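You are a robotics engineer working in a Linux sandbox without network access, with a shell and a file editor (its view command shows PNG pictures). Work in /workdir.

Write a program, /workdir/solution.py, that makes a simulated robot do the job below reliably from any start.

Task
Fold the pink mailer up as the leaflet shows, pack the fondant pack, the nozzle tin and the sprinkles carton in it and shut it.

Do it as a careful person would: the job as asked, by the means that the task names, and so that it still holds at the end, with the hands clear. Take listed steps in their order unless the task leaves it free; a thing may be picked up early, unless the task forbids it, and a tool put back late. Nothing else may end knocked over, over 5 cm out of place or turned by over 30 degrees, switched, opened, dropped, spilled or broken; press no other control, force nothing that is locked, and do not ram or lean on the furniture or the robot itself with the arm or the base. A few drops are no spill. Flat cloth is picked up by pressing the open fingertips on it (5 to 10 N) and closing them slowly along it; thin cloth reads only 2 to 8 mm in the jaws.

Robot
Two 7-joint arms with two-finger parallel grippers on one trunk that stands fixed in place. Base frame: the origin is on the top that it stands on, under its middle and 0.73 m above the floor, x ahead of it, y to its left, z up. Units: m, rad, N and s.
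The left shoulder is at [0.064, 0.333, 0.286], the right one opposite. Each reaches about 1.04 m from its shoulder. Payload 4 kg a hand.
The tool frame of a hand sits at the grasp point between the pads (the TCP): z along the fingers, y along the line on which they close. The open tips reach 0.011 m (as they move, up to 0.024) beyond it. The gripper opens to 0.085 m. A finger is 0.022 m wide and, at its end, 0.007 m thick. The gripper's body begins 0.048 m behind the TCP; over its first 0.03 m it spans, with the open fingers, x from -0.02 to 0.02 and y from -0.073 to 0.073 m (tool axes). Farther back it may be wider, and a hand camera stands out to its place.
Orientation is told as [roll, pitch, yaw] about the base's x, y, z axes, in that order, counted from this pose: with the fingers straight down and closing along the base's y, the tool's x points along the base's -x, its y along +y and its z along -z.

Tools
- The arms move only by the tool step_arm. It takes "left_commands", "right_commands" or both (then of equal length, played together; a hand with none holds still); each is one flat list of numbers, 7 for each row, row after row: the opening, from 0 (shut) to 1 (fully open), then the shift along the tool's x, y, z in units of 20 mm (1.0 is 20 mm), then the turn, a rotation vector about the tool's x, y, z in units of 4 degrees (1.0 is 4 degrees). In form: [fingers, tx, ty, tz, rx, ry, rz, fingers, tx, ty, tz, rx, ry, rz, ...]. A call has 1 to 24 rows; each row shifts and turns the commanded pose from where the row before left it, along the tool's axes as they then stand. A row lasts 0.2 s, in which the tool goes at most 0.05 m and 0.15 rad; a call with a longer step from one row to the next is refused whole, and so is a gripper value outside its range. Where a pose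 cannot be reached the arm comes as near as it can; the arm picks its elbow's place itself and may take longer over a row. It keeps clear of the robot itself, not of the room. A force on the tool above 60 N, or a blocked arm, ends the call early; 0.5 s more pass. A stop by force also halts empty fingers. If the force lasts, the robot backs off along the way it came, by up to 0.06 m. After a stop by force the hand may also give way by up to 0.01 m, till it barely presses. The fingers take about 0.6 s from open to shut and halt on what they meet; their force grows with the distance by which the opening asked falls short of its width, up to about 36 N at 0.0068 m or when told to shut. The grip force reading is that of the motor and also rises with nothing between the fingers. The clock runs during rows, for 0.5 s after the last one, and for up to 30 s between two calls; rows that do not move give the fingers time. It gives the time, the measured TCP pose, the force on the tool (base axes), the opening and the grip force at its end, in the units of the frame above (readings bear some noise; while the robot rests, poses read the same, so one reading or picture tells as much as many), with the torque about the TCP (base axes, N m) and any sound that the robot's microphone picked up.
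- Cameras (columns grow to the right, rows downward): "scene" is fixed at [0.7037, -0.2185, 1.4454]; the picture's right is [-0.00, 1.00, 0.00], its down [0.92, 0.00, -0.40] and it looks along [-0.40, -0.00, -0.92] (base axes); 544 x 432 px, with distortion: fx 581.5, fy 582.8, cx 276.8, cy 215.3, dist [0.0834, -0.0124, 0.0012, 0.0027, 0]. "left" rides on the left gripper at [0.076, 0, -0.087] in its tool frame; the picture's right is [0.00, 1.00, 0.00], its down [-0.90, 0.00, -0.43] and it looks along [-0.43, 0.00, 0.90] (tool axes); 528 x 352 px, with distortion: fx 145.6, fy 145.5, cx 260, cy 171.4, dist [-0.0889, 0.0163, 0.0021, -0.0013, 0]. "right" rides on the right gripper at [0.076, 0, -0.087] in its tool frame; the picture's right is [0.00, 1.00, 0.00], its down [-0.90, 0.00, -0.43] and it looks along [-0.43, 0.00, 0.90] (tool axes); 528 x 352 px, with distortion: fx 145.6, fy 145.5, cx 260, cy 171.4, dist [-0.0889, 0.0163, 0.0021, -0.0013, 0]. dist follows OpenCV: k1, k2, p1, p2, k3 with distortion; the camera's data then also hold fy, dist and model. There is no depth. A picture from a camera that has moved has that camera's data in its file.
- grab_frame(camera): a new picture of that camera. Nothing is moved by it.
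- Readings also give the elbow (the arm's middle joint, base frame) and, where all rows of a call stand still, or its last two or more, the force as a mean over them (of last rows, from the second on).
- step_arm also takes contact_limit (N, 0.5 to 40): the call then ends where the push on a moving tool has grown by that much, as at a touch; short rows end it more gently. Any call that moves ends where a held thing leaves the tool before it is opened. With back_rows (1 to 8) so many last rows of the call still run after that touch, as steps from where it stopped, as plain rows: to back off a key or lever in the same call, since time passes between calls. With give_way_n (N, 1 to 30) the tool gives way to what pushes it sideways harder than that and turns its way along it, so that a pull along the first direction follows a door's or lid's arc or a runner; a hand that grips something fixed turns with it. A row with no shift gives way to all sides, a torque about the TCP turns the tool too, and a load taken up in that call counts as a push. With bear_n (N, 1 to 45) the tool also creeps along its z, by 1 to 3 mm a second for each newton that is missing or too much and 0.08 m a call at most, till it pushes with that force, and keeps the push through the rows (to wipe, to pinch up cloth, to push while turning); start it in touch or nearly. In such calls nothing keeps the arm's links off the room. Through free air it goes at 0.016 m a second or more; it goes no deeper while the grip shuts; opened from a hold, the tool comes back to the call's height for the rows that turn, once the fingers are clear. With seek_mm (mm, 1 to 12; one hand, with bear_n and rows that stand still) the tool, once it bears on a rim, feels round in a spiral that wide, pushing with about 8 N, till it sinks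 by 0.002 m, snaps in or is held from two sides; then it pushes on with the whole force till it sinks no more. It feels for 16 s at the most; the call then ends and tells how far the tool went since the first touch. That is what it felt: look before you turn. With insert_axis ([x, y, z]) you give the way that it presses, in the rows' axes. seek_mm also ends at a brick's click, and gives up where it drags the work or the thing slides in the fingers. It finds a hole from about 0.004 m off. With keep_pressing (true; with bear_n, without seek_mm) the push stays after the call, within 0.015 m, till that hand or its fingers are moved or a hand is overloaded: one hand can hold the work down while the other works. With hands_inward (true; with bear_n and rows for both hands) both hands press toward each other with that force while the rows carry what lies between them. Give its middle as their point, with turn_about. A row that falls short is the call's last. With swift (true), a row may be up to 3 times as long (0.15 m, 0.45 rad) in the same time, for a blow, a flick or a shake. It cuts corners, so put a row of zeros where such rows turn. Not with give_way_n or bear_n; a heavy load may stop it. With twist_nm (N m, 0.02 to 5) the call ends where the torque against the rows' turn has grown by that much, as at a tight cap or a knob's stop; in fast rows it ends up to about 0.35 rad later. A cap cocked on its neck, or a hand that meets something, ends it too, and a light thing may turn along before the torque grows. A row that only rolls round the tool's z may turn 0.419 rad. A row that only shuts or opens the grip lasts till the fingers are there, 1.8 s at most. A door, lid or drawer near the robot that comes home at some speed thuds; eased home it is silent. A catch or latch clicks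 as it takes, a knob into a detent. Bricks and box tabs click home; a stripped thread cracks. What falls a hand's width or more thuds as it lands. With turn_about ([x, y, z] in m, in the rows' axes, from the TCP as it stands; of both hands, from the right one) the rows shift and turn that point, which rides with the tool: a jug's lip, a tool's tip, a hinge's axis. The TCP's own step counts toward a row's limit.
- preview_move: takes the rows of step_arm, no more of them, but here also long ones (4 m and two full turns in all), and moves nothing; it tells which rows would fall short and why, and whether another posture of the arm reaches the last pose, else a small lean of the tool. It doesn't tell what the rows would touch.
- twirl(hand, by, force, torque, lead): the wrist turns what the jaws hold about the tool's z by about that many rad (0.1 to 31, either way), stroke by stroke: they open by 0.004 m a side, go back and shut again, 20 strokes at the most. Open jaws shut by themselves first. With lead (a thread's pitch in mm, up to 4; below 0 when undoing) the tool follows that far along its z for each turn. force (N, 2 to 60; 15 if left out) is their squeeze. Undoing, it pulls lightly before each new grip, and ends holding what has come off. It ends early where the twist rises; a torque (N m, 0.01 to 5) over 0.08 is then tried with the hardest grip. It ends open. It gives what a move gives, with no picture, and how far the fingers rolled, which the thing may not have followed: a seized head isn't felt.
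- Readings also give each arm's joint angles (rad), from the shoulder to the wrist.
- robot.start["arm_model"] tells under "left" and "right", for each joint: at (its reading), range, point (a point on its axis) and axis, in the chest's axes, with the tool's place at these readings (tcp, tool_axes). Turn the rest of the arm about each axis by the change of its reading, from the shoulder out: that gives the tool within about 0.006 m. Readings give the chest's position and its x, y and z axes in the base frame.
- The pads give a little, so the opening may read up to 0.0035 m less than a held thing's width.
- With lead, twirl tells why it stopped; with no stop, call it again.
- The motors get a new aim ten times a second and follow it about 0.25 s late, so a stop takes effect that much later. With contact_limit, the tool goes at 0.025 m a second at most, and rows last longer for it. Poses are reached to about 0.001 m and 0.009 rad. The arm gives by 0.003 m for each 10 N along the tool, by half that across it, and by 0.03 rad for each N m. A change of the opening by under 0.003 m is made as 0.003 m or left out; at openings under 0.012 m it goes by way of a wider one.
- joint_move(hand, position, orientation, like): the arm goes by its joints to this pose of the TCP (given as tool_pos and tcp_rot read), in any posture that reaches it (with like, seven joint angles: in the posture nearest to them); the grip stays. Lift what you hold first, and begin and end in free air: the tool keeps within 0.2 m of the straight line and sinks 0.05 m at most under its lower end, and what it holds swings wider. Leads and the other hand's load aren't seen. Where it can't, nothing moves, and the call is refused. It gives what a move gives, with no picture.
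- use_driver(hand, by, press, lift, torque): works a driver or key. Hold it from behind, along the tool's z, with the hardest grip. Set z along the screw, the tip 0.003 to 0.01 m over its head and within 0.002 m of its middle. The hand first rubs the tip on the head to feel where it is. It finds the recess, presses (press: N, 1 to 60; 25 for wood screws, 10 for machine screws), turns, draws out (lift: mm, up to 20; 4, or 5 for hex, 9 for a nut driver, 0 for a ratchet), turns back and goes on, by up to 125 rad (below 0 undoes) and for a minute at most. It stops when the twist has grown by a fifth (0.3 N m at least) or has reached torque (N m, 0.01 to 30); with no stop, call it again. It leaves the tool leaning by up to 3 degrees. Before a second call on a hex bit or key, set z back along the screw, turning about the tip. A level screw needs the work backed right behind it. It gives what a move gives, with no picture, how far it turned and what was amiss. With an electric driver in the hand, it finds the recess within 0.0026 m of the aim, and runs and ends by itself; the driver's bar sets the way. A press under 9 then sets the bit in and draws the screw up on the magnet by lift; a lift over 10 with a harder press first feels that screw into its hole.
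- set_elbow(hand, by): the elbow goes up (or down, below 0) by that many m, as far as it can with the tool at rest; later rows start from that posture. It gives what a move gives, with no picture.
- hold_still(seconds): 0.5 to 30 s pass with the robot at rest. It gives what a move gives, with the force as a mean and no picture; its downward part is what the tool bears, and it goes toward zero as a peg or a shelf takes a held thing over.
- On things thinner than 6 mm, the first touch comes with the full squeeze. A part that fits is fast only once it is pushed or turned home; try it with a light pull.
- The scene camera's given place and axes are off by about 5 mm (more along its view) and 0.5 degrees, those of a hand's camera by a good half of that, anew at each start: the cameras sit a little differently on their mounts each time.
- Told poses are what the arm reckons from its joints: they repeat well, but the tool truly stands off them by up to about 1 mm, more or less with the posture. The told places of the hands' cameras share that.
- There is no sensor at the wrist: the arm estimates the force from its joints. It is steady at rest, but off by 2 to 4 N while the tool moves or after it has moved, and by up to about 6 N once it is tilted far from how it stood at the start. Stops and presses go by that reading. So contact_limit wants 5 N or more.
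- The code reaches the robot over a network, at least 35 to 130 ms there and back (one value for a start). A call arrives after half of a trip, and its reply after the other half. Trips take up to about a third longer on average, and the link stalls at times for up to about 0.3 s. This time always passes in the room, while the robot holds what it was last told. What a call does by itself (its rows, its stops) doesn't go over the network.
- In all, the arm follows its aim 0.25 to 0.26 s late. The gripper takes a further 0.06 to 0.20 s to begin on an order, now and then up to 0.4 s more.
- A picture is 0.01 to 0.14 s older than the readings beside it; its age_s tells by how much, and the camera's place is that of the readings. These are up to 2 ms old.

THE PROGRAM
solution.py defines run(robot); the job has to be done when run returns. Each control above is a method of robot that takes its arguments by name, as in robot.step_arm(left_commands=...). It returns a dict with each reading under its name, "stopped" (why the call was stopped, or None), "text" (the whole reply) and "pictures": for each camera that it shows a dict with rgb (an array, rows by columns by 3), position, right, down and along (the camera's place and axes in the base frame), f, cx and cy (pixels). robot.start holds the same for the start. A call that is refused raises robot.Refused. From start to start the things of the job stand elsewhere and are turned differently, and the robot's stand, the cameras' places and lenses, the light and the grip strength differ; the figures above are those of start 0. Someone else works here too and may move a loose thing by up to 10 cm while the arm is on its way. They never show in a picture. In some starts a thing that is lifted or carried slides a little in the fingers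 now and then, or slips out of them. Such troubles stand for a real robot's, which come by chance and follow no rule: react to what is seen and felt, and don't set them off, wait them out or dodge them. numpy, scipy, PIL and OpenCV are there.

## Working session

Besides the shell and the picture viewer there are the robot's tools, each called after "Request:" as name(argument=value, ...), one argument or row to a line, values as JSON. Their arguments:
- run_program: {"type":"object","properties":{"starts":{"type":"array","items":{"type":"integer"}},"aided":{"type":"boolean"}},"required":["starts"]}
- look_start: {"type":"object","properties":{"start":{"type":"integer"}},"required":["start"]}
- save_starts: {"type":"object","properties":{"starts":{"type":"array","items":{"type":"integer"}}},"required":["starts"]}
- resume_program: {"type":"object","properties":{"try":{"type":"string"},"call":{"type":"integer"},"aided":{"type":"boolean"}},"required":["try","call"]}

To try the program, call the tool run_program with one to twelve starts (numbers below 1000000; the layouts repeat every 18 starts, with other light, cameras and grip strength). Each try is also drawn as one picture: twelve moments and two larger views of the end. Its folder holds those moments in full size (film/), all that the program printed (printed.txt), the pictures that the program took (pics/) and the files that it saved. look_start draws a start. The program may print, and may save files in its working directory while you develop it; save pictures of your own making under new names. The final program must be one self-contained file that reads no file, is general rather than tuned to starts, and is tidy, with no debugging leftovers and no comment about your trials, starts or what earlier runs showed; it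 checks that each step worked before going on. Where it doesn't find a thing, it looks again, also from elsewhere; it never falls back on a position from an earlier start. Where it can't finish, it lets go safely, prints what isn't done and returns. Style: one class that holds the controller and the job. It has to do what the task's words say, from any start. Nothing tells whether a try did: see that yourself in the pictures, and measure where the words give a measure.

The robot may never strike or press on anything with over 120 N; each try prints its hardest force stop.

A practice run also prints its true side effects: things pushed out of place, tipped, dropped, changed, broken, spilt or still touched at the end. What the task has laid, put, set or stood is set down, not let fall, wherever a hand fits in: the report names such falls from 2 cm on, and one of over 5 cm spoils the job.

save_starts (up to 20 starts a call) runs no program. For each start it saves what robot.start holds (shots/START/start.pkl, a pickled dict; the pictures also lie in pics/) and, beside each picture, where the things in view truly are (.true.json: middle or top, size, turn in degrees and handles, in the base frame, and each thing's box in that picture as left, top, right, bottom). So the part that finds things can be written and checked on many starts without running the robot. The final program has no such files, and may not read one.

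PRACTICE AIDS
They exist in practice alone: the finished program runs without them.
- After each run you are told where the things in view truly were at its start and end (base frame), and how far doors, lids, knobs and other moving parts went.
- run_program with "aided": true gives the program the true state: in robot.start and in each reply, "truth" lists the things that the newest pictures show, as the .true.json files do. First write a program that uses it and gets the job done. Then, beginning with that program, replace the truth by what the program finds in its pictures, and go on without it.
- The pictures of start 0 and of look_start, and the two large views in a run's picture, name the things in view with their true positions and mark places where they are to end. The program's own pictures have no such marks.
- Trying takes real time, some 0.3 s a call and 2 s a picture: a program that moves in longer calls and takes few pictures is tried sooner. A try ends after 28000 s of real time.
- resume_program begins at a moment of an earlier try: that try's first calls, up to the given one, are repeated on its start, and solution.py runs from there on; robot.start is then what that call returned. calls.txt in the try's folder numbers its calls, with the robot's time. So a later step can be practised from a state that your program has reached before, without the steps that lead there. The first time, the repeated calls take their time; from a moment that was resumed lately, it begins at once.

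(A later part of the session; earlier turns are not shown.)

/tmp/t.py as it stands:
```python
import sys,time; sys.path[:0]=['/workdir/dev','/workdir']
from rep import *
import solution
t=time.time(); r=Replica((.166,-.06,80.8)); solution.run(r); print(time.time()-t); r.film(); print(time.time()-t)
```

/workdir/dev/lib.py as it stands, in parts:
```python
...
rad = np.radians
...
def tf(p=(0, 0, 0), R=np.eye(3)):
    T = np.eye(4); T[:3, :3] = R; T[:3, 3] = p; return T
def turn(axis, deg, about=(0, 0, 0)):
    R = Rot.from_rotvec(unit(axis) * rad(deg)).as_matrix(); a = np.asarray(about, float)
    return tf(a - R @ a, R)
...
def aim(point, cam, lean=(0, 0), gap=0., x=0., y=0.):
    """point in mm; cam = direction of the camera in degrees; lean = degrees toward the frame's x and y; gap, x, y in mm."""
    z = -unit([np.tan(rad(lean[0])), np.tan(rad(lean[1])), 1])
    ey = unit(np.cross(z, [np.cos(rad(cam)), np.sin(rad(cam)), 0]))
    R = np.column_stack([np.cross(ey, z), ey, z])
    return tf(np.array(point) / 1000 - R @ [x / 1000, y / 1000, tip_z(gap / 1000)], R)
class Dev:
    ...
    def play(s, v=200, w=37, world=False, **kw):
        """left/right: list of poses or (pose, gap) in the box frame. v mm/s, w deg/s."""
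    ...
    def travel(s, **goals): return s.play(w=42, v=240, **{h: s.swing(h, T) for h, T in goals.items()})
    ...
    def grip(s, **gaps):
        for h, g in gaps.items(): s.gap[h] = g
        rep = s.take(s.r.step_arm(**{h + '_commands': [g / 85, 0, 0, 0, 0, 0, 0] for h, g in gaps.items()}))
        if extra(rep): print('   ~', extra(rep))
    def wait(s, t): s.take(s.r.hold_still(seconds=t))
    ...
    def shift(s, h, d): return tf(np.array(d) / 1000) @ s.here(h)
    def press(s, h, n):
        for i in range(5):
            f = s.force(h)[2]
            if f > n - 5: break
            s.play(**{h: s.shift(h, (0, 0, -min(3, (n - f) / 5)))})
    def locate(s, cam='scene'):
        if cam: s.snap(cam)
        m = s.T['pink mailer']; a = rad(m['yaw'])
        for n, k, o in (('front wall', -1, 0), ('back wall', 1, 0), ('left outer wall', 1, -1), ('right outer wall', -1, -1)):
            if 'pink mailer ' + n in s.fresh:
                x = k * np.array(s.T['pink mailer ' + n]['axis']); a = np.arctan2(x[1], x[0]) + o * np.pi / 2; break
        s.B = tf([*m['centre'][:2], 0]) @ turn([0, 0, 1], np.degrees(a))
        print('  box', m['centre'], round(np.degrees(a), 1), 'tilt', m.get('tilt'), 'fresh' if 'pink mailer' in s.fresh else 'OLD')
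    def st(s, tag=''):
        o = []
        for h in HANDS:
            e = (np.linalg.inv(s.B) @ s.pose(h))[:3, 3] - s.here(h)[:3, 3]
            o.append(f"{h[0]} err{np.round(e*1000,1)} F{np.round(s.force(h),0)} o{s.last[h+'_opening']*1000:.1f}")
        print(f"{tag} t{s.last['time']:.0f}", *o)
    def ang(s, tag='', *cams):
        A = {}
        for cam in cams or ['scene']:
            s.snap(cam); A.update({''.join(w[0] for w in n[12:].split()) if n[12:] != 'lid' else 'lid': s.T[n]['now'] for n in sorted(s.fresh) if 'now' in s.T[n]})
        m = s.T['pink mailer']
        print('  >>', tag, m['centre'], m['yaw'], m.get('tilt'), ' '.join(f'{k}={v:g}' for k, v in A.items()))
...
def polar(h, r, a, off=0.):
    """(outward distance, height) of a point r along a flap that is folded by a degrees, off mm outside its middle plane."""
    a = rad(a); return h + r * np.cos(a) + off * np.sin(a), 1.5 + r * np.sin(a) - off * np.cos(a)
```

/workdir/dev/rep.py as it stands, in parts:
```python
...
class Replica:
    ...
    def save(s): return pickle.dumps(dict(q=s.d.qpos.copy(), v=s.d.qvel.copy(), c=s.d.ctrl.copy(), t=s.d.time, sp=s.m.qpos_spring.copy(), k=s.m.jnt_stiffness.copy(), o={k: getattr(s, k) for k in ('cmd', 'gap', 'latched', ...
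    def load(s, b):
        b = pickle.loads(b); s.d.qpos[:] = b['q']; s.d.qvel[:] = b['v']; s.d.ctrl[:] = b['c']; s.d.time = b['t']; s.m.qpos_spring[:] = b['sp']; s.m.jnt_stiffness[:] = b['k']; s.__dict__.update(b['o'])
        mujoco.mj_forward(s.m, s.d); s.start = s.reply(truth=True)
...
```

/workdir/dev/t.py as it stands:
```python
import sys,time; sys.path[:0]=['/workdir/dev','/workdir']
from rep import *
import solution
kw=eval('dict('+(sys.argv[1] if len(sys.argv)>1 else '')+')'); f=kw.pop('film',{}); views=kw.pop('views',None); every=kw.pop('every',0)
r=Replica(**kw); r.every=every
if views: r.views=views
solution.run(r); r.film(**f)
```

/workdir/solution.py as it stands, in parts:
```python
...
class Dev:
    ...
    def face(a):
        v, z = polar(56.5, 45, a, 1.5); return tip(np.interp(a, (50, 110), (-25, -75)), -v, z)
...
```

View /workdir/v/leaf.png

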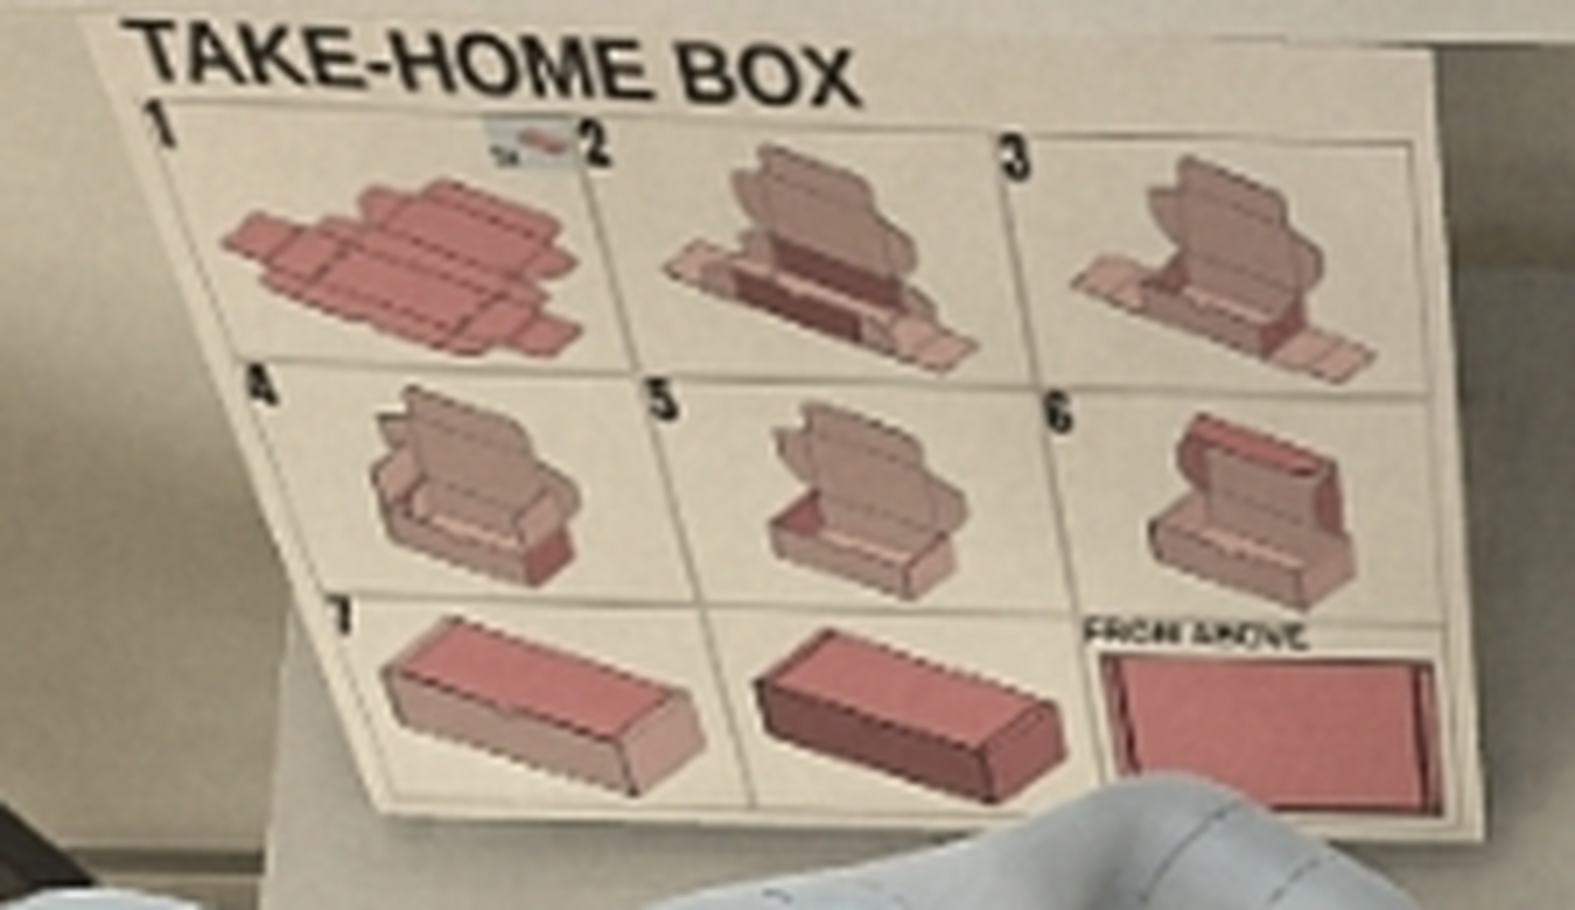

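View /workdir/runs/019_start8/film.png

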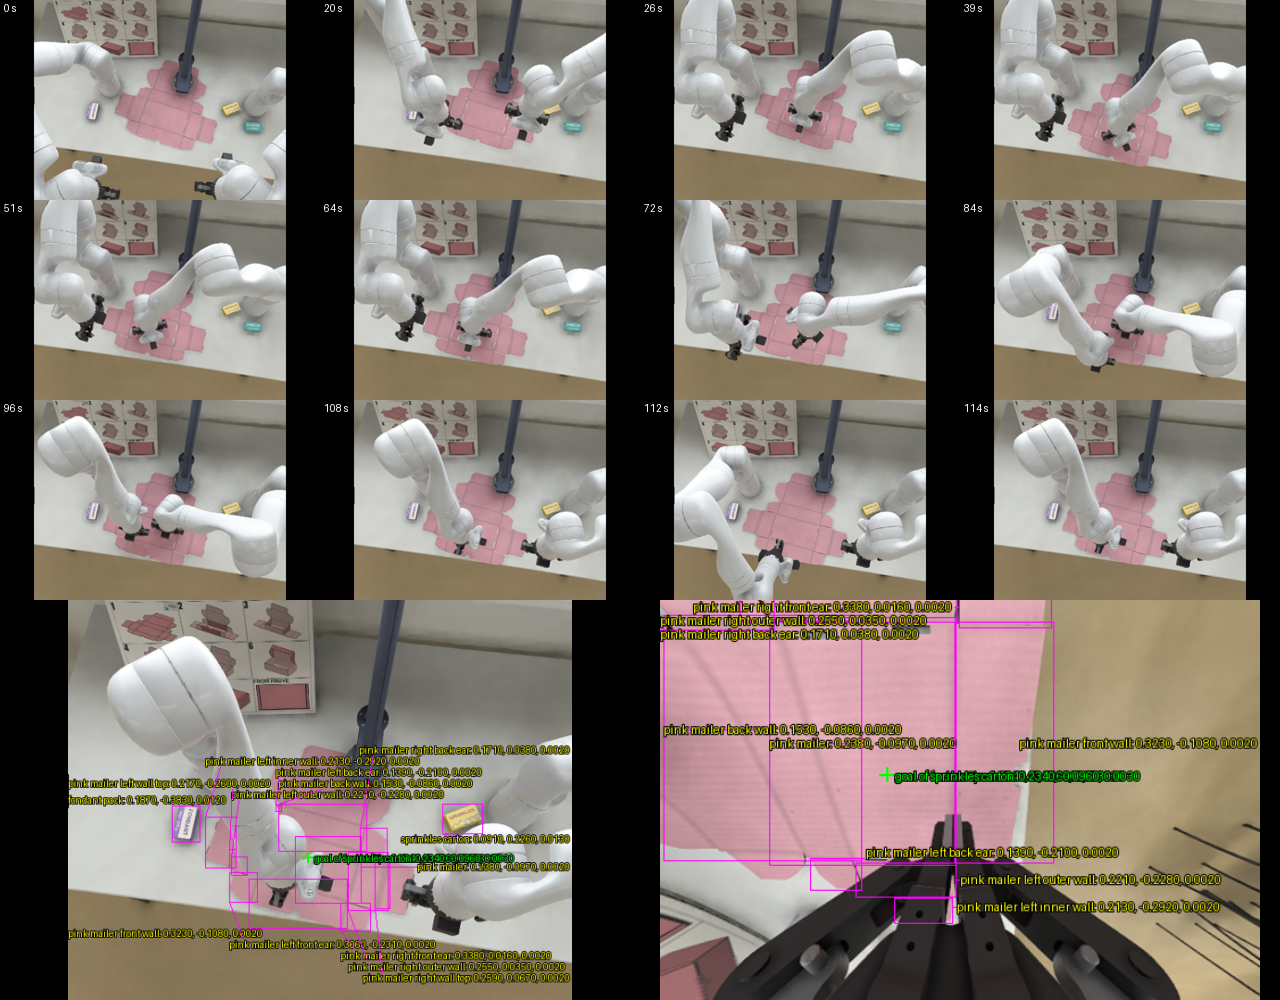

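```bash
cd /workdir
cat > dev/st.py <<'E'
def hand(d, k): return 'left' if k * d.B[1, 0] > 0 else 'right'
def out(k): return 90 - 90 * k
def up(T, z): return tf((0, 0, z / 1000)) @ T
def holder(k, u, z=0): return aim((k * u, 42, 3 + z), out(k), (k * 20, 0), gap=68, x=11)
def bear(d, h, T):
    d.play(**{h: up(T, -8)}, v=40); d.press(h, 28)
def flap(length, r, top):
    """(outward distance from the hinge, height) of the pushing edge of a finger that lifts a flat flap and folds it over."""
    lift = [((length - 7) * np.cos(rad(a)), length * np.sin(rad(a)) - a * .1) for a in (0, 4, 8, 14, 20, 26, 32, 38, 44)]
    return lift, [(length * .55, length * .55)] + [polar(0, r, a, 1.5) for a in np.linspace(75, top, 7)]
def front(d, k=1, top=148):
    H, P = hand(d, -k), hand(d, k)
    tip = lambda s, z, lean=0: aim((k * 25, -56.5 - s, z), out(k), (k * lean, 0), y=-7 * k)
    G = holder(-k, 5)
    d.grip(**{H: 68, P: 0})
    d.travel(**{H: up(G, 70), P: tip(65, 70)})
    d.play(**{H: up(G, 5), P: tip(65, 8)}); bear(d, H, G)
    lift, over = flap(57.5, 45, top)
    d.play(**{P: [tip(65, -2), tip(50.5, -2)]}, v=40); d.st('push')
    d.play(**{P: [tip(*p) for p in lift]}); d.ang('44', P)
    d.play(**{P: [tip(*p, min(20, 7 * i)) for i, p in enumerate(over)]}); d.wait(3); d.st('top'); d.ang('top', P)
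    d.play(**{P: [tip(*p, 20) for p in over[:0:-2]] + [tip(25, 80, 20)], H: [None] * 4 + [up(G, 80)]}); d.ang('rest', P)
def wall_pinch(k, u, gap=0): return aim((k * u, -56.5, 32), out(k), (k * 15, 0))
def place(d, k, goal):
    P = hand(d, k); G = wall_pinch(k, 35); d.grip(**{P: 44})
    d.travel(**{P: up(G, 45)}); d.play(**{P: G}); d.grip(**{P: 0}); d.st('pinch')
    d.B = goal; d.play(**{P: G}, v=80, w=20); d.grip(**{P: 40}); d.play(**{P: up(G, 50)})
def ear(d, k, top=152):
    P = hand(d, k)
    def tip(a, z=25, r=36):
        c, s = np.cos(rad(a)), np.sin(rad(a)); h = 11 * abs(s) + 7 * abs(c) + 1.5
        return aim((k * (100 + r * c + h * s), -61 + r * s - h * c, z), out(k))
    d.grip(**{P: 0}); d.travel(**{P: tip(-25, 80)})
    d.play(**{P: [tip(-25)] + [tip(a) for a in np.linspace(0, top, 9)]}); d.wait(3); d.ang('ear top', P)
    d.play(**{P: [tip(120), tip(85), tip(85, 80)]}); d.ang('ear rest', P)
def back_ear(d, k, top=152):
    P = hand(d, k)
    tip = lambda s, z: aim((k * (100 + s), 78, z), -90, (0, -8), y=7 * k)
    lift, over = flap(50, 38, top)
    d.travel(**{P: tip(58, 80)}); d.play(**{P: tip(58, 8)})
    d.play(**{P: [tip(58, -1), tip(43, -1)]}, v=40); d.st('push')
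    d.play(**{P: [tip(*p) for p in lift]}); d.ang('44', P)
    d.play(**{P: [tip(*p) for p in over]}); d.wait(3); d.ang('back ear top', P)
    d.play(**{P: [tip(*p) for p in over[:0:-2]] + [tip(20, 80)]}); d.ang('rest', P)
def ears(d, k):
    H = hand(d, -k); G = holder(-k, 45)
    d.grip(**{H: 68}); d.travel(**{H: up(G, 70), hand(d, k): aim((k * 150, -80, 80), out(k))}); d.play(**{H: up(G, 5)}); bear(d, H, G)
    ear(d, k); back_ear(d, k)
    d.play(**{H: up(G, 70)})
E
cat > dev/e15.py <<'E'
def run(robot):
    d = Dev(robot); d.locate('left')
    front(d); d.locate('left')
    ears(d, 1); d.locate('left')
    ears(d, -1); d.locate('left')
    if hasattr(robot, 'save'): open('/workdir/v/s1.pkl', 'wb').write(robot.save())
E
sed -i "s/A.update({''.join(w\[0\] for w in n\[12:\].split()) if n\[12:\] != 'lid' else 'lid': s.T\[n\]\['now'\] for n in sorted(s.fresh) if 'now' in s.T\[n\]})/A.update({''.join(w[0] for w in n[12:].split()) if n[12:] != 'lid' else 'lid': s.T[n]['now'] for n in sorted(s.fresh) if abs(s.T[n].get('now', 0)) > 1.5})/" dev/lib.py
cat dev/lib.py dev/st.py dev/e15.py > solution.py; time python3 dev/t.py "pose=(.295,0,90),views=[(-60,25,.5)],film=dict(cols=6,most=18)"
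```

```text
      contacts:  
  box [0.295, 0.0, 0.0015] 90.0 tilt 0.0 fresh
push t8 l err[ 0.  -3.4  0. ] F[ 0. -7.  0.] o0.0 r err[0.2 0.1 7.8] F[ 0.  0. 26.] o69.7
      contacts: back wall/R pad1 7, front wall/L pad-1 2, front wall/L pad1 2 ['left wrist x 0.40', 'left wrist x 0.41', 'left wrist x 0.42']
  >> 44 [0.2946, -0.0, 0.0014] 90.0 0.0 fw=42
top t15 l err[  0.1 -10.3   6.3] F[  0. -21.  21.] o0.0 r err[-0.   5.   8.3] F[-0. 10. 27.] o67.7
      contacts: front wall/L pad1 21, front wall/L pad-1 17, back wall/R pad1 10, front wall/R follower-1 17, front wall/R coupler-1 6 
  >> top [0.2929, 0.0003, 0.0014] 90.5 0.0 fw=128.9
      contacts: front wall/L pad1 15, front wall/L pad-1 14, front wall/R follower-1 17, back wall/R pad1 10 
  >> rest [0.2935, 0.0003, 0.0015] 90.5 0.0 fw=74.7
      contacts:  
  box [0.2935, 0.0003, 0.0015] 90.5 tilt 0.0 fresh
      contacts: back wall/R pad1 7, L pad-1/R front ear 1, L pad1/R front ear 3 
  >> ear top [0.2935, 0.0001, 0.0015] 90.5 0.0 fw=70.9 rfe=144.5
      contacts: L pad1/R front ear 2, back wall/R pad1 6, L pad-1/R front ear 0 
  >> ear rest [0.2936, 0.0, 0.0015] 90.5 0.0 fw=74.7 rfe=83.6
push t36 l err[ 3.3 -0.   2.6] F[ 7. -0.  8.] o0.0 r err[-0.  -0.   7.7] F[-0. -0. 25.] o70.1
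      contacts: back wall/R pad1 7, L pad1/R back ear 5, L pad-1/R back ear 4 
  >> 44 [0.2935, -0.0003, 0.0015] 90.6 0.0 fw=74.7 rbe=44 rfe=83.6
      contacts: back wall/R pad1 6, L pad1/R back ear 3, L pad-1/R back ear 1 
  >> back ear top [0.2935, -0.0004, 0.0015] 90.6 0.0 fw=74.7 rbe=149.5 rfe=83.6
      contacts: back wall/R pad1 6, L pad1/R back ear 2, L pad-1/R back ear 0 
  >> rest [0.2935, -0.0004, 0.0015] 90.6 0.0 fw=74.7 rbe=87.5 rfe=83.6
      contacts: back wall/R pad1 2 
  box [0.2935, -0.0004, 0.0015] 90.6 tilt 0.0 fresh
      contacts: back wall/L pad-1 7, L front ear/R pad1 1, L front ear/R pad-1 3 
  >> ear top [0.2936, -0.0001, 0.0015] 90.6 0.0 fw=71 lfe=144.4 rbe=87.5 rfe=83.6
      contacts: L front ear/R pad-1 2, back wall/L pad-1 6 
  >> ear rest [0.2936, -0.0001, 0.0015] 90.6 0.0 fw=74.8 lfe=83.5 rbe=87.5 rfe=83.6
push t67 l err[ 0.  -0.   7.7] F[ 0. -0. 25.] o70.1 r err[-3.3 -0.   2.6] F[-7. -0.  8.] o0.0
      contacts: back wall/L pad-1 6, L back ear/R pad-1 5, L back ear/R pad1 4 
  >> 44 [0.2936, 0.0002, 0.0015] 90.6 0.0 fw=74.8 lbe=44.1 lfe=83.5 rbe=87.5 rfe=83.6
      contacts: back wall/L pad-1 6, L back ear/R pad1 1, L back ear/R pad-1 3 
  >> back ear top [0.2936, 0.0003, 0.0014] 90.6 0.0 fw=74.8 lbe=149.6 lfe=83.5 rbe=87.5 rfe=83.6
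      contacts: back wall/L pad-1 6, L back ear/R pad1 0, L back ear/R pad-1 2 
  >> rest [0.2936, 0.0003, 0.0015] 90.6 0.0 fw=74.8 lbe=87.5 lfe=83.5 rbe=87.5 rfe=83.6
      contacts: back wall/L pad-1 1 
  box [0.2936, 0.0003, 0.0015] 90.6 tilt 0.0 fresh
real	0m10.868s
user	0m10.559s
sys	0m0.178s
```

```bash
cd /workdir; sed -i 's/aim((k \* u, 42, 3 + z)/aim((k * u, 62, 3 + z)/' dev/st.py
cat dev/lib.py dev/st.py dev/e15.py > solution.py; python3 dev/t.py "pose=(.295,0,90),views=[(-60,25,.5)],film=dict(cols=6,most=18)" | grep -E "top|rest|front wall/" | head -12
cat >> dev/st.py <<'E'
def ear_pinch(k, phi):
    a, b = 30, 36; c, s = np.cos(rad(phi)), np.sin(rad(phi))
    return aim((k * 100, 56.5 + a * c - b * s, 1.5 + a * s + b * c - 8), -90, (0, -6 - phi * .12))
def raise_back(d, k, top=88):
    P, H = hand(d, k), hand(d, -k); W = wall_pinch(-k, 30); G = ear_pinch(k, 0)
    d.grip(**{P: 40, H: 44}); d.travel(**{P: up(G, 45), H: up(W, 45)}); d.play(**{P: G, H: W}); d.grip(**{P: 0, H: 0}); d.st('pinch')
    d.play(**{P: [ear_pinch(k, a) for a in np.linspace(0, top, 10)]}, v=50); d.st('raised'); d.wait(2); d.ang('raised', H)
    d.grip(**{H: 40}); d.play(**{H: up(W, 50)}); d.ang('alone', H)
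def roll(d, k):
    P = hand(d, k)
    tip = lambda u, z, gap=0: (aim((k * u, -8, z), -90, (0, -4), gap=gap, y=k * (7 + gap / 2)), gap)
    lift, over = flap(57, 45, 90)
    d.grip(**{P: 0}); d.travel(**{P: tip(232, 80)[0]}); d.play(**{P: tip(232, 8)})
    d.play(**{P: [tip(232, -1), tip(215, -1)]}, v=40); d.st('push')
    d.play(**{P: [tip(165 + s, z) for s, z in lift]}); d.ang('44', P)
    d.play(**{P: [tip(180, 30), tip(150, 25)]}); d.ang('150', P)
    d.play(**{P: [tip(125, 32), tip(105, 40)]}); d.wait(1.5); d.st('outer'); d.ang('outer', P)
    d.play(**{P: [tip(105, 70), tip(95, 78)]}, v=80); d.ang('over', P)
    d.play(**{P: [tip(84, 76, 15), tip(76, 70, 30), tip(73, 63, 46)]}, v=60); d.st('flat'); d.ang('flat', P)
    d.play(**{P: [tip(73, 50, 46), tip(73, 36, 34), tip(76, 22, 24)]}, v=60); d.st('down'); d.ang('down', P)
    d.play(**{P: [tip(84, 22, 14), tip(92.5, 22, 0)]}, v=30); d.wait(1.5); d.st('shut'); d.ang('shut', P)
E
cat > dev/e16.py <<'E'
def run(robot):
    if hasattr(robot, 'load'): robot.load(open('/workdir/v/s1.pkl', 'rb').read())
    d = Dev(robot); d.locate('left')
    raise_back(d, -1); roll(d, 1)
    d.grip(right=40); d.play(right=d.shift('right', (0, -10, 70))); d.ang('one side', 'left')
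    roll(d, -1)
    if hasattr(robot, 'save'): open('/workdir/v/s2.pkl', 'wb').write(robot.save())
E
cat dev/lib.py dev/st.py dev/e16.py > solution.py; python3 dev/t.py "pose=(.295,0,90),views=[(-90,15,.5)],film=dict(cols=7,most=21)"
```

```text
      contacts: back wall/R pad1 7, front wall/L pad-1 2, front wall/L pad1 2 ['left wrist x 0.40', 'left wrist x 0.41', 'left wrist x 0.42']
top t15 l err[-0.1 -3.7  3.3] F[-0. -7. 11.] o0.0 r err[0.1 0.7 7.7] F[ 0.  1. 25.] o70.1
      contacts: front wall/L pad1 8, front wall/L pad-1 8, back wall/R pad1 6 
  >> top [0.2938, 0.0002, 0.0014] 90.2 0.0 fw=141.4 lfe=-12.6 rfe=-12.6
      contacts: front wall/L pad1 6, front wall/L pad-1 7, back wall/R pad1 6 
  >> rest [0.2937, 0.0002, 0.0015] 90.2 0.0 fw=82.5
  >> ear top [0.2938, -0.0001, 0.0015] 90.2 0.0 fw=77.5 rfe=146.4
  >> ear rest [0.2938, -0.0001, 0.0015] 90.2 0.0 fw=82.5 rfe=84.7
  >> back ear top [0.2938, -0.0005, 0.0015] 90.2 0.0 fw=82.5 rbe=149.6 rfe=84.7
  >> rest [0.2938, -0.0005, 0.0015] 90.2 0.0 fw=82.5 rbe=87.5 rfe=84.7
  >> ear top [0.294, -0.0002, 0.0015] 90.3 0.0 fw=77.6 lfe=146.5 rbe=87.5 rfe=84.7
  >> ear rest [0.294, -0.0002, 0.0015] 90.3 0.0 fw=82.6 lfe=84.7 rbe=87.5 rfe=84.7
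      contacts:  
  box [0.294, 0.0002, 0.0015] 90.2 tilt 0.0 fresh
pinch t82 l err[-0.1  0.2  0.1] F[-0.  0.  0.] o2.5 r err[ 0.  -0.2 -0. ] F[ 0. -0. -0.] o2.4
raised t84 l err[ 1.4 -4.  -0.1] F[ 3. -8. -1.] o2.7 r err[-1.9  3.   2.9] F[-4.  6. 10.] o2.2
      contacts: front wall/L pad1 19, L back ear/R pad1 22, L back ear/R pad-1 21, front wall/L pad-1 16 
  >> raised [0.2975, 0.0006, 0.0016] 91.5 0.1 bw=67.3 fw=90.6 lbe=89.1 lfe=84.7 rbe=87.5 rfe=84.7
      contacts: front wall/L pad1 8, front wall/L pad-1 6, L back ear/R pad1 15, L back ear/R pad-1 11 
  >> alone [0.3025, 0.0011, 0.0015] 90.7 0.0 bw=64.4 fw=82.6 lbe=89.6 lfe=84.7 rbe=87.5 rfe=84.7
push t95 l err[ 3.1 -0.2  1.8] F[ 6. -0.  6.] o0.0 r err[-1.6  0.5  0.8] F[-3.  1.  3.] o2.2
      contacts: L back ear/R pad1 15, L back ear/R pad-1 15, L pad1/R inner wall 4, L pad-1/R inner wall 2 
  >> 44 [0.3047, -0.0019, 0.0015] 90.5 0.0 bw=60 fw=82.6 lbe=90.2 lfe=84.7 lid=-1.7 rbe=87.5 rfe=84.7 riw=-23.3 row=40.1 rwt=-21.5
      contacts: L back ear/R pad1 16, L back ear/R pad-1 12, L pad1/R inner wall 3, L pad-1/R inner wall 2 
  >> 150 [0.3049, -0.0024, 0.0015] 90.3 0.1 bw=59.5 fw=82.5 lbe=90.3 lfe=84.7 lid=-1.7 rbe=87.5 rfe=88.4 riw=-65.3 row=82.6 rwt=-58.8
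outer t101 l err[ 3.2 -0.6  0.3] F[ 6. -1.  1.] o0.0 r err[-3.2  0.7  0.6] F[-6.  1.  2.] o2.3
      contacts: L back ear/R pad1 21, L back ear/R pad-1 14, L pad1/R inner wall 4, L pad-1/R inner wall 5, L follower1/R inner wall 8 
  >> outer [0.3136, -0.0083, 0.0062] 85.7 2.6 bw=57.8 fw=82 lbe=95.8 lfe=84.7 low=2.6 lid=-1.9 rbe=90.9 rfe=92.6 riw=-83 row=90.5 rwt=-80.8
      contacts: L back ear/R pad1 31, L back ear/R pad-1 23, L pad1/R inner wall 7, L pad-1/R inner wall 6 
  >> over [0.308, 0.0002, 0.0014] 90.2 0.1 bw=55 fw=82.6 lbe=90.1 lfe=84.7 lid=-2.1 rbe=87.5 rfe=84.7 row=49.1
flat t103 l err[-0.  -0.   0.1] F[-0. -0.  0.] o46.0 r err[-0.1  0.   0.7] F[-0.  0.  2.] o2.2
      contacts: L back ear/R pad1 29, L back ear/R pad-1 34 
  >> flat [0.3111, 0.0003, 0.0016] 90.2 0.1 bw=50.6 fw=82.6 lbe=90 lfe=84.7 lid=-2.2 rbe=87.5 rfe=84.7 row=49.1
down t105 l err[-0.   0.   0.1] F[0. 0. 0.] o24.0 r err[-0.  0. -0.] F[-0.  0. -0.] o1.2
      contacts: L back ear/R pad1 28, L back ear/R pad-1 41 
  >> down [0.3191, 0.0001, 0.0017] 90.3 0.3 bw=38.7 fw=82.6 lbe=89.7 lfe=84.7 lid=-2.6 rbe=87.5 rfe=84.7 row=49.2
shut t107 l err[-0.   0.   0.1] F[-0. -0.  0.] o0.0 r err[-0.   0.  -0.1] F[-0.  0. -0.] o1.1
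      contacts: L back ear/R pad1 28, L back ear/R pad-1 27, L back ear/R follower1 17 
  >> shut [0.3267, 0.0012, 0.0081] 91.2 3.9 bw=30.8 fw=82.7 lbe=87.7 lfe=84.7 lid=-3 rbe=87.5 rfe=84.7 row=49
      contacts: L back ear/R pad1 10, L back ear/R pad-1 2 
  >> one side [0.3245, 0.001, 0.0168] 91.0 15.7 bw=30.2 fw=82.8 lbe=87.5 lfe=84.7 lid=-3.2 rbe=87.5 rfe=84.7 row=49.1
push t115 l err[0.  0.  0.1] F[0. 0. 0.] o0.0 r err[-1.9 -0.   1.8] F[-4. -0.  6.] o0.0
      contacts: L inner wall/R pad-1 0, L follower-1/R front ear 0 
  >> 44 [0.3301, 0.0147, 0.0268] 91.0 26.6 bw=30.1 fw=83.1 lbe=87.5 lfe=84.7 lid=-3.3 rbe=87.5 rfe=85.4 row=49.2
      contacts:  
  >> 150 [0.3301, 0.0147, 0.0268] 91.0 26.6 bw=30.1 fw=83.1 lbe=87.5 lfe=84.7 lid=-3.3 rbe=87.5 rfe=85.4 row=49.2
outer t120 l err[0.  0.  0.1] F[0. 0. 0.] o0.0 r err[-0.  0.  0.] F[-0. -0. -0.] o0.0
      contacts:  
  >> outer [0.3301, 0.0147, 0.0269] 90.9 26.7 bw=30.1 fw=83 lbe=87.5 lfe=84.7 lid=-3.3 rbe=87.5 rfe=85.3 row=49.2
      contacts:  
  >> over [0.3301, 0.0146, 0.0269] 90.9 26.7 bw=30.1 fw=83 lbe=87.5 lfe=84.7 lid=-3.3 rbe=87.5 rfe=85.3 row=49.2
flat t122 l err[0.  0.  0.1] F[0. 0. 0.] o0.0 r err[ 0. -0.  0.] F[ 0. -0.  0.] o46.0
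      contacts:  
  >> flat [0.3301, 0.0146, 0.0269] 90.9 26.7 bw=30.1 fw=83 lbe=87.5 lfe=84.7 lid=-3.3 rbe=87.5 rfe=85.3 row=49.2
down t124 l err[0.  0.  0.1] F[0. 0. 0.] o0.0 r err[-0.  0.  0.] F[-0.  0.  0.] o24.0
      contacts:  
  >> down [0.3301, 0.0146, 0.027] 90.9 26.8 bw=30.1 fw=83 lbe=87.5 lfe=84.7 lid=-3.3 rbe=87.5 rfe=85.2 row=49.2
shut t127 l err[-0.   0.   0.1] F[-0.  0. -0.] o0.0 r err[0.1 0.1 0. ] F[0. 0. 0.] o0.0
      contacts: L front ear/R link-1 10, L front ear/R link1 10 
  >> shut [0.331, 0.013, 0.0276] 90.9 27.5 bw=30.1 fw=82.4 lbe=87.5 lfe=75.9 lid=-3.3 rbe=87.5 rfe=84.7 row=49.2
```

```bash
cd /workdir; cat dev/e13.py; cut -c1-170 runs/018_start8/printed.txt | head -50; python3 - <<'E'
import pickle
s=pickle.load(open('shots/8/start.pkl','rb'))
for j in s['arm_model']['left']['joints'] if 'joints' in s['arm_model']['left'] else s['arm_model']['left']: print(j)
print(s['arm_model']['left'].keys())
E
```

```text
def run(robot):
    d = Dev(robot); d.locate('right')
    d.play(right=aim((-200, -150, 250), 180))
    for gap, N, dx, dy, a, v in [(85, 12, 0, -60, 0, 100), (85, 25, 0, -60, 0, 100), (85, 12, 0, 0, 40, 100), (85, 25, 0, 0, -40, 100), (85, 25, -40, 0, 30, 200), (85, 6, 40, 0, -30, 200), (85, 25, 0, -20, 0, 10)]:
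        P = lambda z: aim((0, 0, z), -90, gap=gap)
        d.play(left=[P(60), P(10)]); d.play(left=P(3 - N * .3), v=40); f0 = d.force('left')
        B = d.B
        d.play(left=tf((dx / 1000, dy / 1000, 0)) @ turn([0, 0, 1], a) @ d.here('left'), v=v); f = d.force('left')
        d.play(left=d.shift('left', (0, 0, 60))); d.locate('left')
        D = np.linalg.inv(B) @ d.B
        print('>>>', gap, N, (dx, dy, a), v, 'F', f0.round(), f.round(), 'moved', (D[:2, 3] * 1000).round(), np.degrees(np.arctan2(D[1, 0], D[0, 0])).round(1))
  box [0.166, -0.06, 0.002] 80.8 tilt 0 fresh
  box [0.2, -0.067, 0.002] 80.8 tilt 0 fresh
>>> 85 12 (0, -60, 0) 100 F [-1. -1.  7.] [1. 3. 9.] moved [ -1. -35.] -0.0
   ~ ['stopped in row 2 (left hand): the held thing left the tool; the commanded pose is now the measured one']
STOP stopped in row 2 (left hand): the held thing left the tool; the commanded pose is now the measured one
  box [0.242, -0.076, 0.002] 81.4 tilt 0 fresh
>>> 85 25 (0, -60, 0) 100 F [ 2.  2. 15.] [-2.  4. 12.] moved [ -2. -43.] 0.6
  box [0.24, -0.076, 0.002] 81.4 tilt 0 fresh
>>> 85 12 (0, 0, 40) 100 F [-0.  0.  8.] [-1. -2.  5.] moved [-0.  2.] -0.0
   ~ ['stopped in row 2 (left hand): the held thing left the tool; the commanded pose is now the measured one']
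STOP stopped in row 2 (left hand): the held thing left the tool; the commanded pose is now the measured one
  box [0.24, -0.076, 0.002] 81.4 tilt 0 fresh
>>> 85 25 (0, 0, -40) 100 F [ 2.  0. 16.] [-3. -1. 10.] moved [ 0. -0.] -0.0
  box [0.226, -0.103, 0.002] 84.9 tilt 0 fresh
>>> 85 25 (-40, 0, 30) 200 F [ 3.  1. 17.] [ 3. -3. 14.] moved [-29.  10.] 3.5
  box [0.226, -0.093, 0.002] 84.2 tilt 0 fresh
>>> 85 6 (40, 0, -30) 200 F [-1. -0.  4.] [-3. -2.  4.] moved [10.  1.] -0.6
   ~ ['stopped in row 2 (left hand): the held thing left the tool; the commanded pose is now the measured one']
STOP stopped in row 2 (left hand): the held thing left the tool; the commanded pose is now the measured one
  box [0.241, -0.096, 0.002] 84.2 tilt 0 fresh
>>> 85 25 (0, -20, 0) 10 F [ 2.  1. 15.] [-2.  5. 10.] moved [ -1. -15.] 0.0
at
range
point
axis
slides
tcp
tool_axes
dict_keys(['at', 'range', 'point', 'axis', 'slides', 'tcp', 'tool_axes'])
```

```bash
cd /workdir; python3 - <<'E'
import pickle, numpy as np
np.set_printoptions(precision=2,suppress=True,linewidth=200)
for i in range(18):
    s=pickle.load(open(f'shots/{i}/start.pkl','rb'))
    if i==0: print(s['arm_model']['left']['range'])
    print(i, *[np.array(s[h+k]) for h in ('left','right') for k in ('_tool_pos','_tcp_rot')], round(s['left_joint angles'][6],1), round(s['right_joint angles'][6],1))
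E
cat runs/018_start8/calls.txt | head -12 | cut -c1-200; cat dev/e12.py | head -20
```

```text
[[-3.05433, 3.05433], [-2.19911, 2.19911], [-3.05433, 3.05433], [0.03491, 2.53073], [-3.05433, 3.05433], [-2.04204, 2.04204], [-3.05433, 3.05433]]
0 [ 0.37 -0.05  0.28] [0. 0. 0.] [ 0.53 -0.53  0.27] [0. 0. 0.] 2.3 -2.4
1 [0.44 0.14 0.33] [-0.  0.  0.] [ 0.48 -0.25  0.31] [0. 0. 0.] 2.5 2.4
2 [0.54 0.09 0.34] [0. 0. 0.] [ 0.5  -0.48  0.25] [ 0.  0. -0.] 2.5 -2.5
3 [ 0.54 -0.02  0.3 ] [ 0.  0. -0.] [ 0.38 -0.57  0.32] [ 0. -0.  0.] 2.4 -2.4
4 [0.45 0.09 0.27] [ 0.  0. -0.] [ 0.53 -0.48  0.24] [-0. -0.  0.] 2.4 -2.5
5 [0.45 0.51 0.34] [0. 0. 0.] [0.38 0.03 0.25] [ 0. -0.  0.] -2.6 2.3
6 [0.35 0.3  0.34] [0. 0. 0.] [ 0.37 -0.03  0.26] [0. 0. 0.] 2.4 2.4
7 [0.43 0.16 0.34] [ 0. -0.  0.] [ 0.52 -0.27  0.24] [ 0.  0. -0.] 2.5 2.5
8 [0.44 0.13 0.29] [ 0.  0. -0.] [ 0.49 -0.23  0.26] [ 0.  0. -0.] 2.5 2.4
9 [0.41 0.63 0.32] [0. 0. 0.] [0.38 0.   0.33] [ 0. -0.  0.] -2.3 2.3
10 [0.36 0.51 0.34] [ 0. -0.  0.] [0.38 0.02 0.3 ] [0. 0. 0.] -2.5 2.3
11 [ 0.38 -0.    0.24] [ 0.  0. -0.] [ 0.42 -0.47  0.29] [0. 0. 0.] 2.3 -2.5
12 [ 0.38 -0.01  0.26] [0. 0. 0.] [ 0.44 -0.59  0.27] [0. 0. 0.] 2.3 -2.4
13 [ 0.54 -0.04  0.33] [-0.  0.  0.] [ 0.39 -0.49  0.32] [0. 0. 0.] 2.5 -2.6
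14 [0.45 0.09 0.26] [0. 0. 0.] [ 0.47 -0.28  0.25] [ 0. -0.  0.] 2.4 2.6
15 [0.46 0.02 0.24] [0. 0. 0.] [ 0.47 -0.49  0.3 ] [0. 0. 0.] 2.5 -2.5
16 [0.54 0.07 0.33] [ 0.  0. -0.] [ 0.5  -0.45  0.27] [ 0. -0.  0.] 2.5 -2.5
17 [ 0.54 -0.03  0.28] [-0.  0. -0.] [ 0.44 -0.61  0.28] [-0.  0.  0.] 2.5 -2.4
1 10.6 s joint_move
2 20.4 s joint_move
3 20.5 s grab_frame
4 23.8 s step_arm
5 26.1 s step_arm
6 27.1 s step_arm
7 28.4 s step_arm
8 29.4 s step_arm
9 29.6 s grab_frame
10 31.0 s step_arm
11 32.0 s step_arm
12 33.2 s step_arm
def run(robot):
    d = Dev(robot); d.locate('right')
    hold = lambda z: aim((-30, 10, z), 0, (15, 15))
    lift = lambda v, z: aim((-30, v, z), 180, (0, 2), y=7)
    d.play(left=[(aim((100, 20, 150), 0), 0), hold(30), hold(8)], right=[(aim((-30, -125, 100), 180), 0), lift(-120, 30), lift(-120, 8)])
    d.play(left=hold(-2), right=lift(-120, -2), v=25); d.press('left', 28); d.st('hold')
    def arc(a, e=7):
        v, z = polar(56.5, 57.5 - e, a); return lift(-v, 57.5 * np.sin(rad(a)) - a * .1)
    d.play(right=lift(-107, -2), v=30); d.st('push')
    d.play(right=[arc(a) for a in (0, 4, 8, 14, 20, 26, 32, 38, 44)]); d.st('44'); d.ang('44', 'right')
    def push(a):
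        v, z = polar(56.5, 45, a, 1.5); return lift(-v, z)
    d.play(right=[lift(-103, 30)] + [push(a) for a in (55, 65, 75, 85, 95)]); d.st('95'); d.ang('95', 'right'); d.wait(3)
    d.play(right=[push(a) for a in (80, 65)] + [lift(-108, 40), lift(-108, 80)]); d.ang('rest', 'right')
    d.play(left=[d.shift('left', (0, 0, 60)), aim((250, -20, 200), 0)]); d.grip(right=50)
    A = 50; F = turn([-1, 0, 0], A - 90, (0, -.0565, .0015))
    P = aim((-30, -56.5, 30), 180)
    d.play(right=[F @ tf((0, 0, .05)) @ P, F @ P]); d.grip(right=0); d.st('pinch'); d.ang('pinched', 'right')
    d.play(right=[turn([-1, 0, 0], a - 90, (0, -.0565, .0015)) @ P for a in (60, 70, 80, 90)]); d.st('90'); d.ang('90', 'right')
    d.play(right=tf((0, 0, .04)) @ turn([1, 0, 0], 12, (0, -.0565, 0)) @ P, v=50); d.st('up'); d.ang('up', 'scene', 'left')
```

```bash
cd /workdir; python3 - <<'E'
s=open('dev/st.py').read()
s=s.replace("def holder(k, u, z=0): return aim((k * u, 62, 3 + z), out(k), (k * 20, 0), gap=68, x=11)","def holder(k, u, lean=20): return aim((k * u, 62, 3), out(k), (k * lean, 0), gap=68, x=11)")
s=s.replace("G = holder(-k, 45)","G = holder(-k, 45, 8)")
s+='''def ready(d):
    B = d.B; d.B = np.eye(4)
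    d.travel(left=aim((370, 170, 180), 90), right=aim((370, -170, 180), -90)); d.B = B
def drag(d, goal):
    for i in range(4):
        e = np.array(goal) - d.B[:2, 3]
        if np.linalg.norm(e) < .015: return
        h = 'left' if d.B[1, 3] < 0 else 'right'; k = 1 if hand(d, 1) == h else -1
        G = aim((0, -30 * np.sign(d.B[1, 0]), 3), out(k)); d.grip(**{h: 0})
        d.travel(**{h: up(G, 60)}); d.play(**{h: up(G, 5)}); d.play(**{h: up(G, -5)}, v=40); d.st('press')
        d.play(world=True, v=100, **{h: tf((*(e * 1.15), 0)) @ d.cmd[h]}); d.st('dragged')
        d.play(**{h: d.shift(h, (0, 0, 90))}); d.locate(h)
'''
open('dev/st.py','w').write(s)
E
cat > dev/e17.py <<'E'
def run(robot):
    d = Dev(robot); d.locate('scene'); ready(d)
    drag(d, (.30, 0))
    front(d); d.locate('left')
    place(d, 1, tf((.305, 0, 0)) @ turn([0, 0, 1], 90)); d.locate('left')
    ears(d, 1); d.locate('left')
    ears(d, -1); d.locate('right')
    raise_back(d, -1)
    for i in range(3): d.wait(5); d.st(); d.ang('hold', 'left')
    d.ang('end', 'scene')
E
cat dev/lib.py dev/st.py dev/e17.py > solution.py; python3 dev/t.py "pose=(.166,-.06,81),views=[(-90,15,.5)],film=dict(cols=7,most=21)" | grep -E "box|\[.?'|>>" | cut -c1-150 | tail -30
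```

```text
  box [0.3161, 0.006, 0.0015] 83.2 tilt 0.0 fresh
      contacts: L body/R box 20, L box/R box 194 ['left over 60 N', 'right over 60 N']
  box [0.3161, 0.006, 0.0015] 83.2 tilt 0.0 fresh
      contacts: L body/R box 27, L box/R box 143, back wall/R pad1 7, front wall/L pad-1 3, front wall/L pad1 2 ['left over 60 N', 'left wrist x 0.41'
  >> 44 [0.3158, 0.006, 0.0015] 83.2 0.0 fw=41.4
      contacts: front wall/L pad1 8, front wall/L pad-1 8, back wall/R pad1 6 ['left wrist x 0.41']
  >> top [0.3149, 0.0063, 0.0014] 83.4 0.0 fw=141.4 lfe=-12.6 rfe=-12.6
      contacts: front wall/L pad1 6, front wall/L pad-1 7, back wall/R pad1 6 ['left wrist x 0.41', 'left wrist x 0.42']
  >> rest [0.3149, 0.0063, 0.0015] 83.4 0.0 fw=82.5
  box [0.3149, 0.0063, 0.0015] 83.4 tilt 0.0 fresh
      contacts: front wall/L pad1 7, front wall/L pad-1 7 ['left wrist x 0.40', 'left wrist x 0.41', 'left wrist x 0.42']
  box [0.3012, 0.0001, 0.0015] 90.2 tilt 0.0 fresh
  >> ear top [0.3013, -0.0002, 0.0015] 90.1 0.0 fw=77.5 rfe=146.4
  >> ear rest [0.3013, -0.0002, 0.0015] 90.1 0.0 fw=82.5 rfe=84.7
  >> 44 [0.3013, -0.0006, 0.0015] 90.2 0.0 fw=82.5 rbe=44 rfe=84.7
  >> back ear top [0.3013, -0.0006, 0.0015] 90.2 0.0 fw=82.5 rbe=149.6 rfe=84.7
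  >> rest [0.3013, -0.0006, 0.0015] 90.2 0.0 fw=82.5 rbe=87.5 rfe=84.7
  box [0.3014, -0.0006, 0.0015] 90.2 tilt 0.0 fresh
  >> ear top [0.3015, -0.0003, 0.0015] 90.3 0.0 fw=77.5 lfe=146.5 rbe=87.5 rfe=84.7
  >> ear rest [0.3015, -0.0003, 0.0015] 90.3 0.0 fw=82.6 lfe=84.7 rbe=87.5 rfe=84.7
  >> 44 [0.3014, 0.0, 0.0015] 90.2 0.0 fw=82.6 lbe=44.2 lfe=84.7 rbe=87.5 rfe=84.7
  >> back ear top [0.3014, 0.0001, 0.0015] 90.2 0.0 fw=82.6 lbe=149.6 lfe=84.7 rbe=87.5 rfe=84.7
  >> rest [0.3014, 0.0001, 0.0015] 90.2 0.0 fw=82.6 lbe=87.5 lfe=84.7 rbe=87.5 rfe=84.7
  box [0.3015, 0.0, 0.0015] 90.2 tilt 0.0 fresh
  >> raised [0.3049, 0.0004, 0.0016] 91.5 0.1 bw=67.7 fw=90.5 lbe=89.1 lfe=84.7 rbe=87.5 rfe=84.7
  >> alone [0.3101, 0.0011, 0.0015] 90.8 0.0 bw=64.2 fw=82.6 lbe=89.5 lfe=84.7 rbe=87.5 rfe=84.7
  >> hold [0.3113, 0.0008, 0.0015] 90.7 0.0 bw=62.1 fw=82.6 lbe=89.6 lfe=84.7 lid=-1.6 rbe=87.5 rfe=84.7
  >> hold [0.3125, 0.0008, 0.0015] 90.7 0.0 bw=59.9 fw=82.6 lbe=89.6 lfe=84.7 lid=-1.7 rbe=87.5 rfe=84.7
  >> hold [0.3139, 0.0005, 0.0015] 90.6 0.0 bw=57.9 fw=82.6 lbe=89.8 lfe=84.7 lid=-1.8 rbe=87.5 rfe=84.7
  >> end [0.3139, 0.0005, 0.0015] 90.6 0.0 bw=57.9 fw=82.6 lbe=89.8 lfe=84.7 lid=-1.8 rbe=87.5 rfe=84.7
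```

```bash
cd /workdir; sed -i "s/d.play(\*\*{h: d.shift(h, (0, 0, 90))}); d.locate(h)/d.play(**{h: d.shift(h, (0, 0, 90))}); d.locate(h); ready(d)/" dev/st.py
sed -i "s/def wall_pinch(k, u, gap=0): return aim((k \* u, -56.5, 32), out(k), (k \* 15, 0))/def wall_pinch(k, u, gap=0): return aim((k * u, -56.5, 26), out(k), (k * 12, 0))/" dev/st.py
cat dev/lib.py dev/st.py dev/e17.py > solution.py; python3 dev/t.py "pose=(.166,-.06,81),views=None" | grep -E "contacts" | grep -E "(L|R) (box|body|wrist|camera|module|stalk|link|coupler|follower|palm)|shoulder|q7" | cut -c1-250
```

```text
(no output)
```

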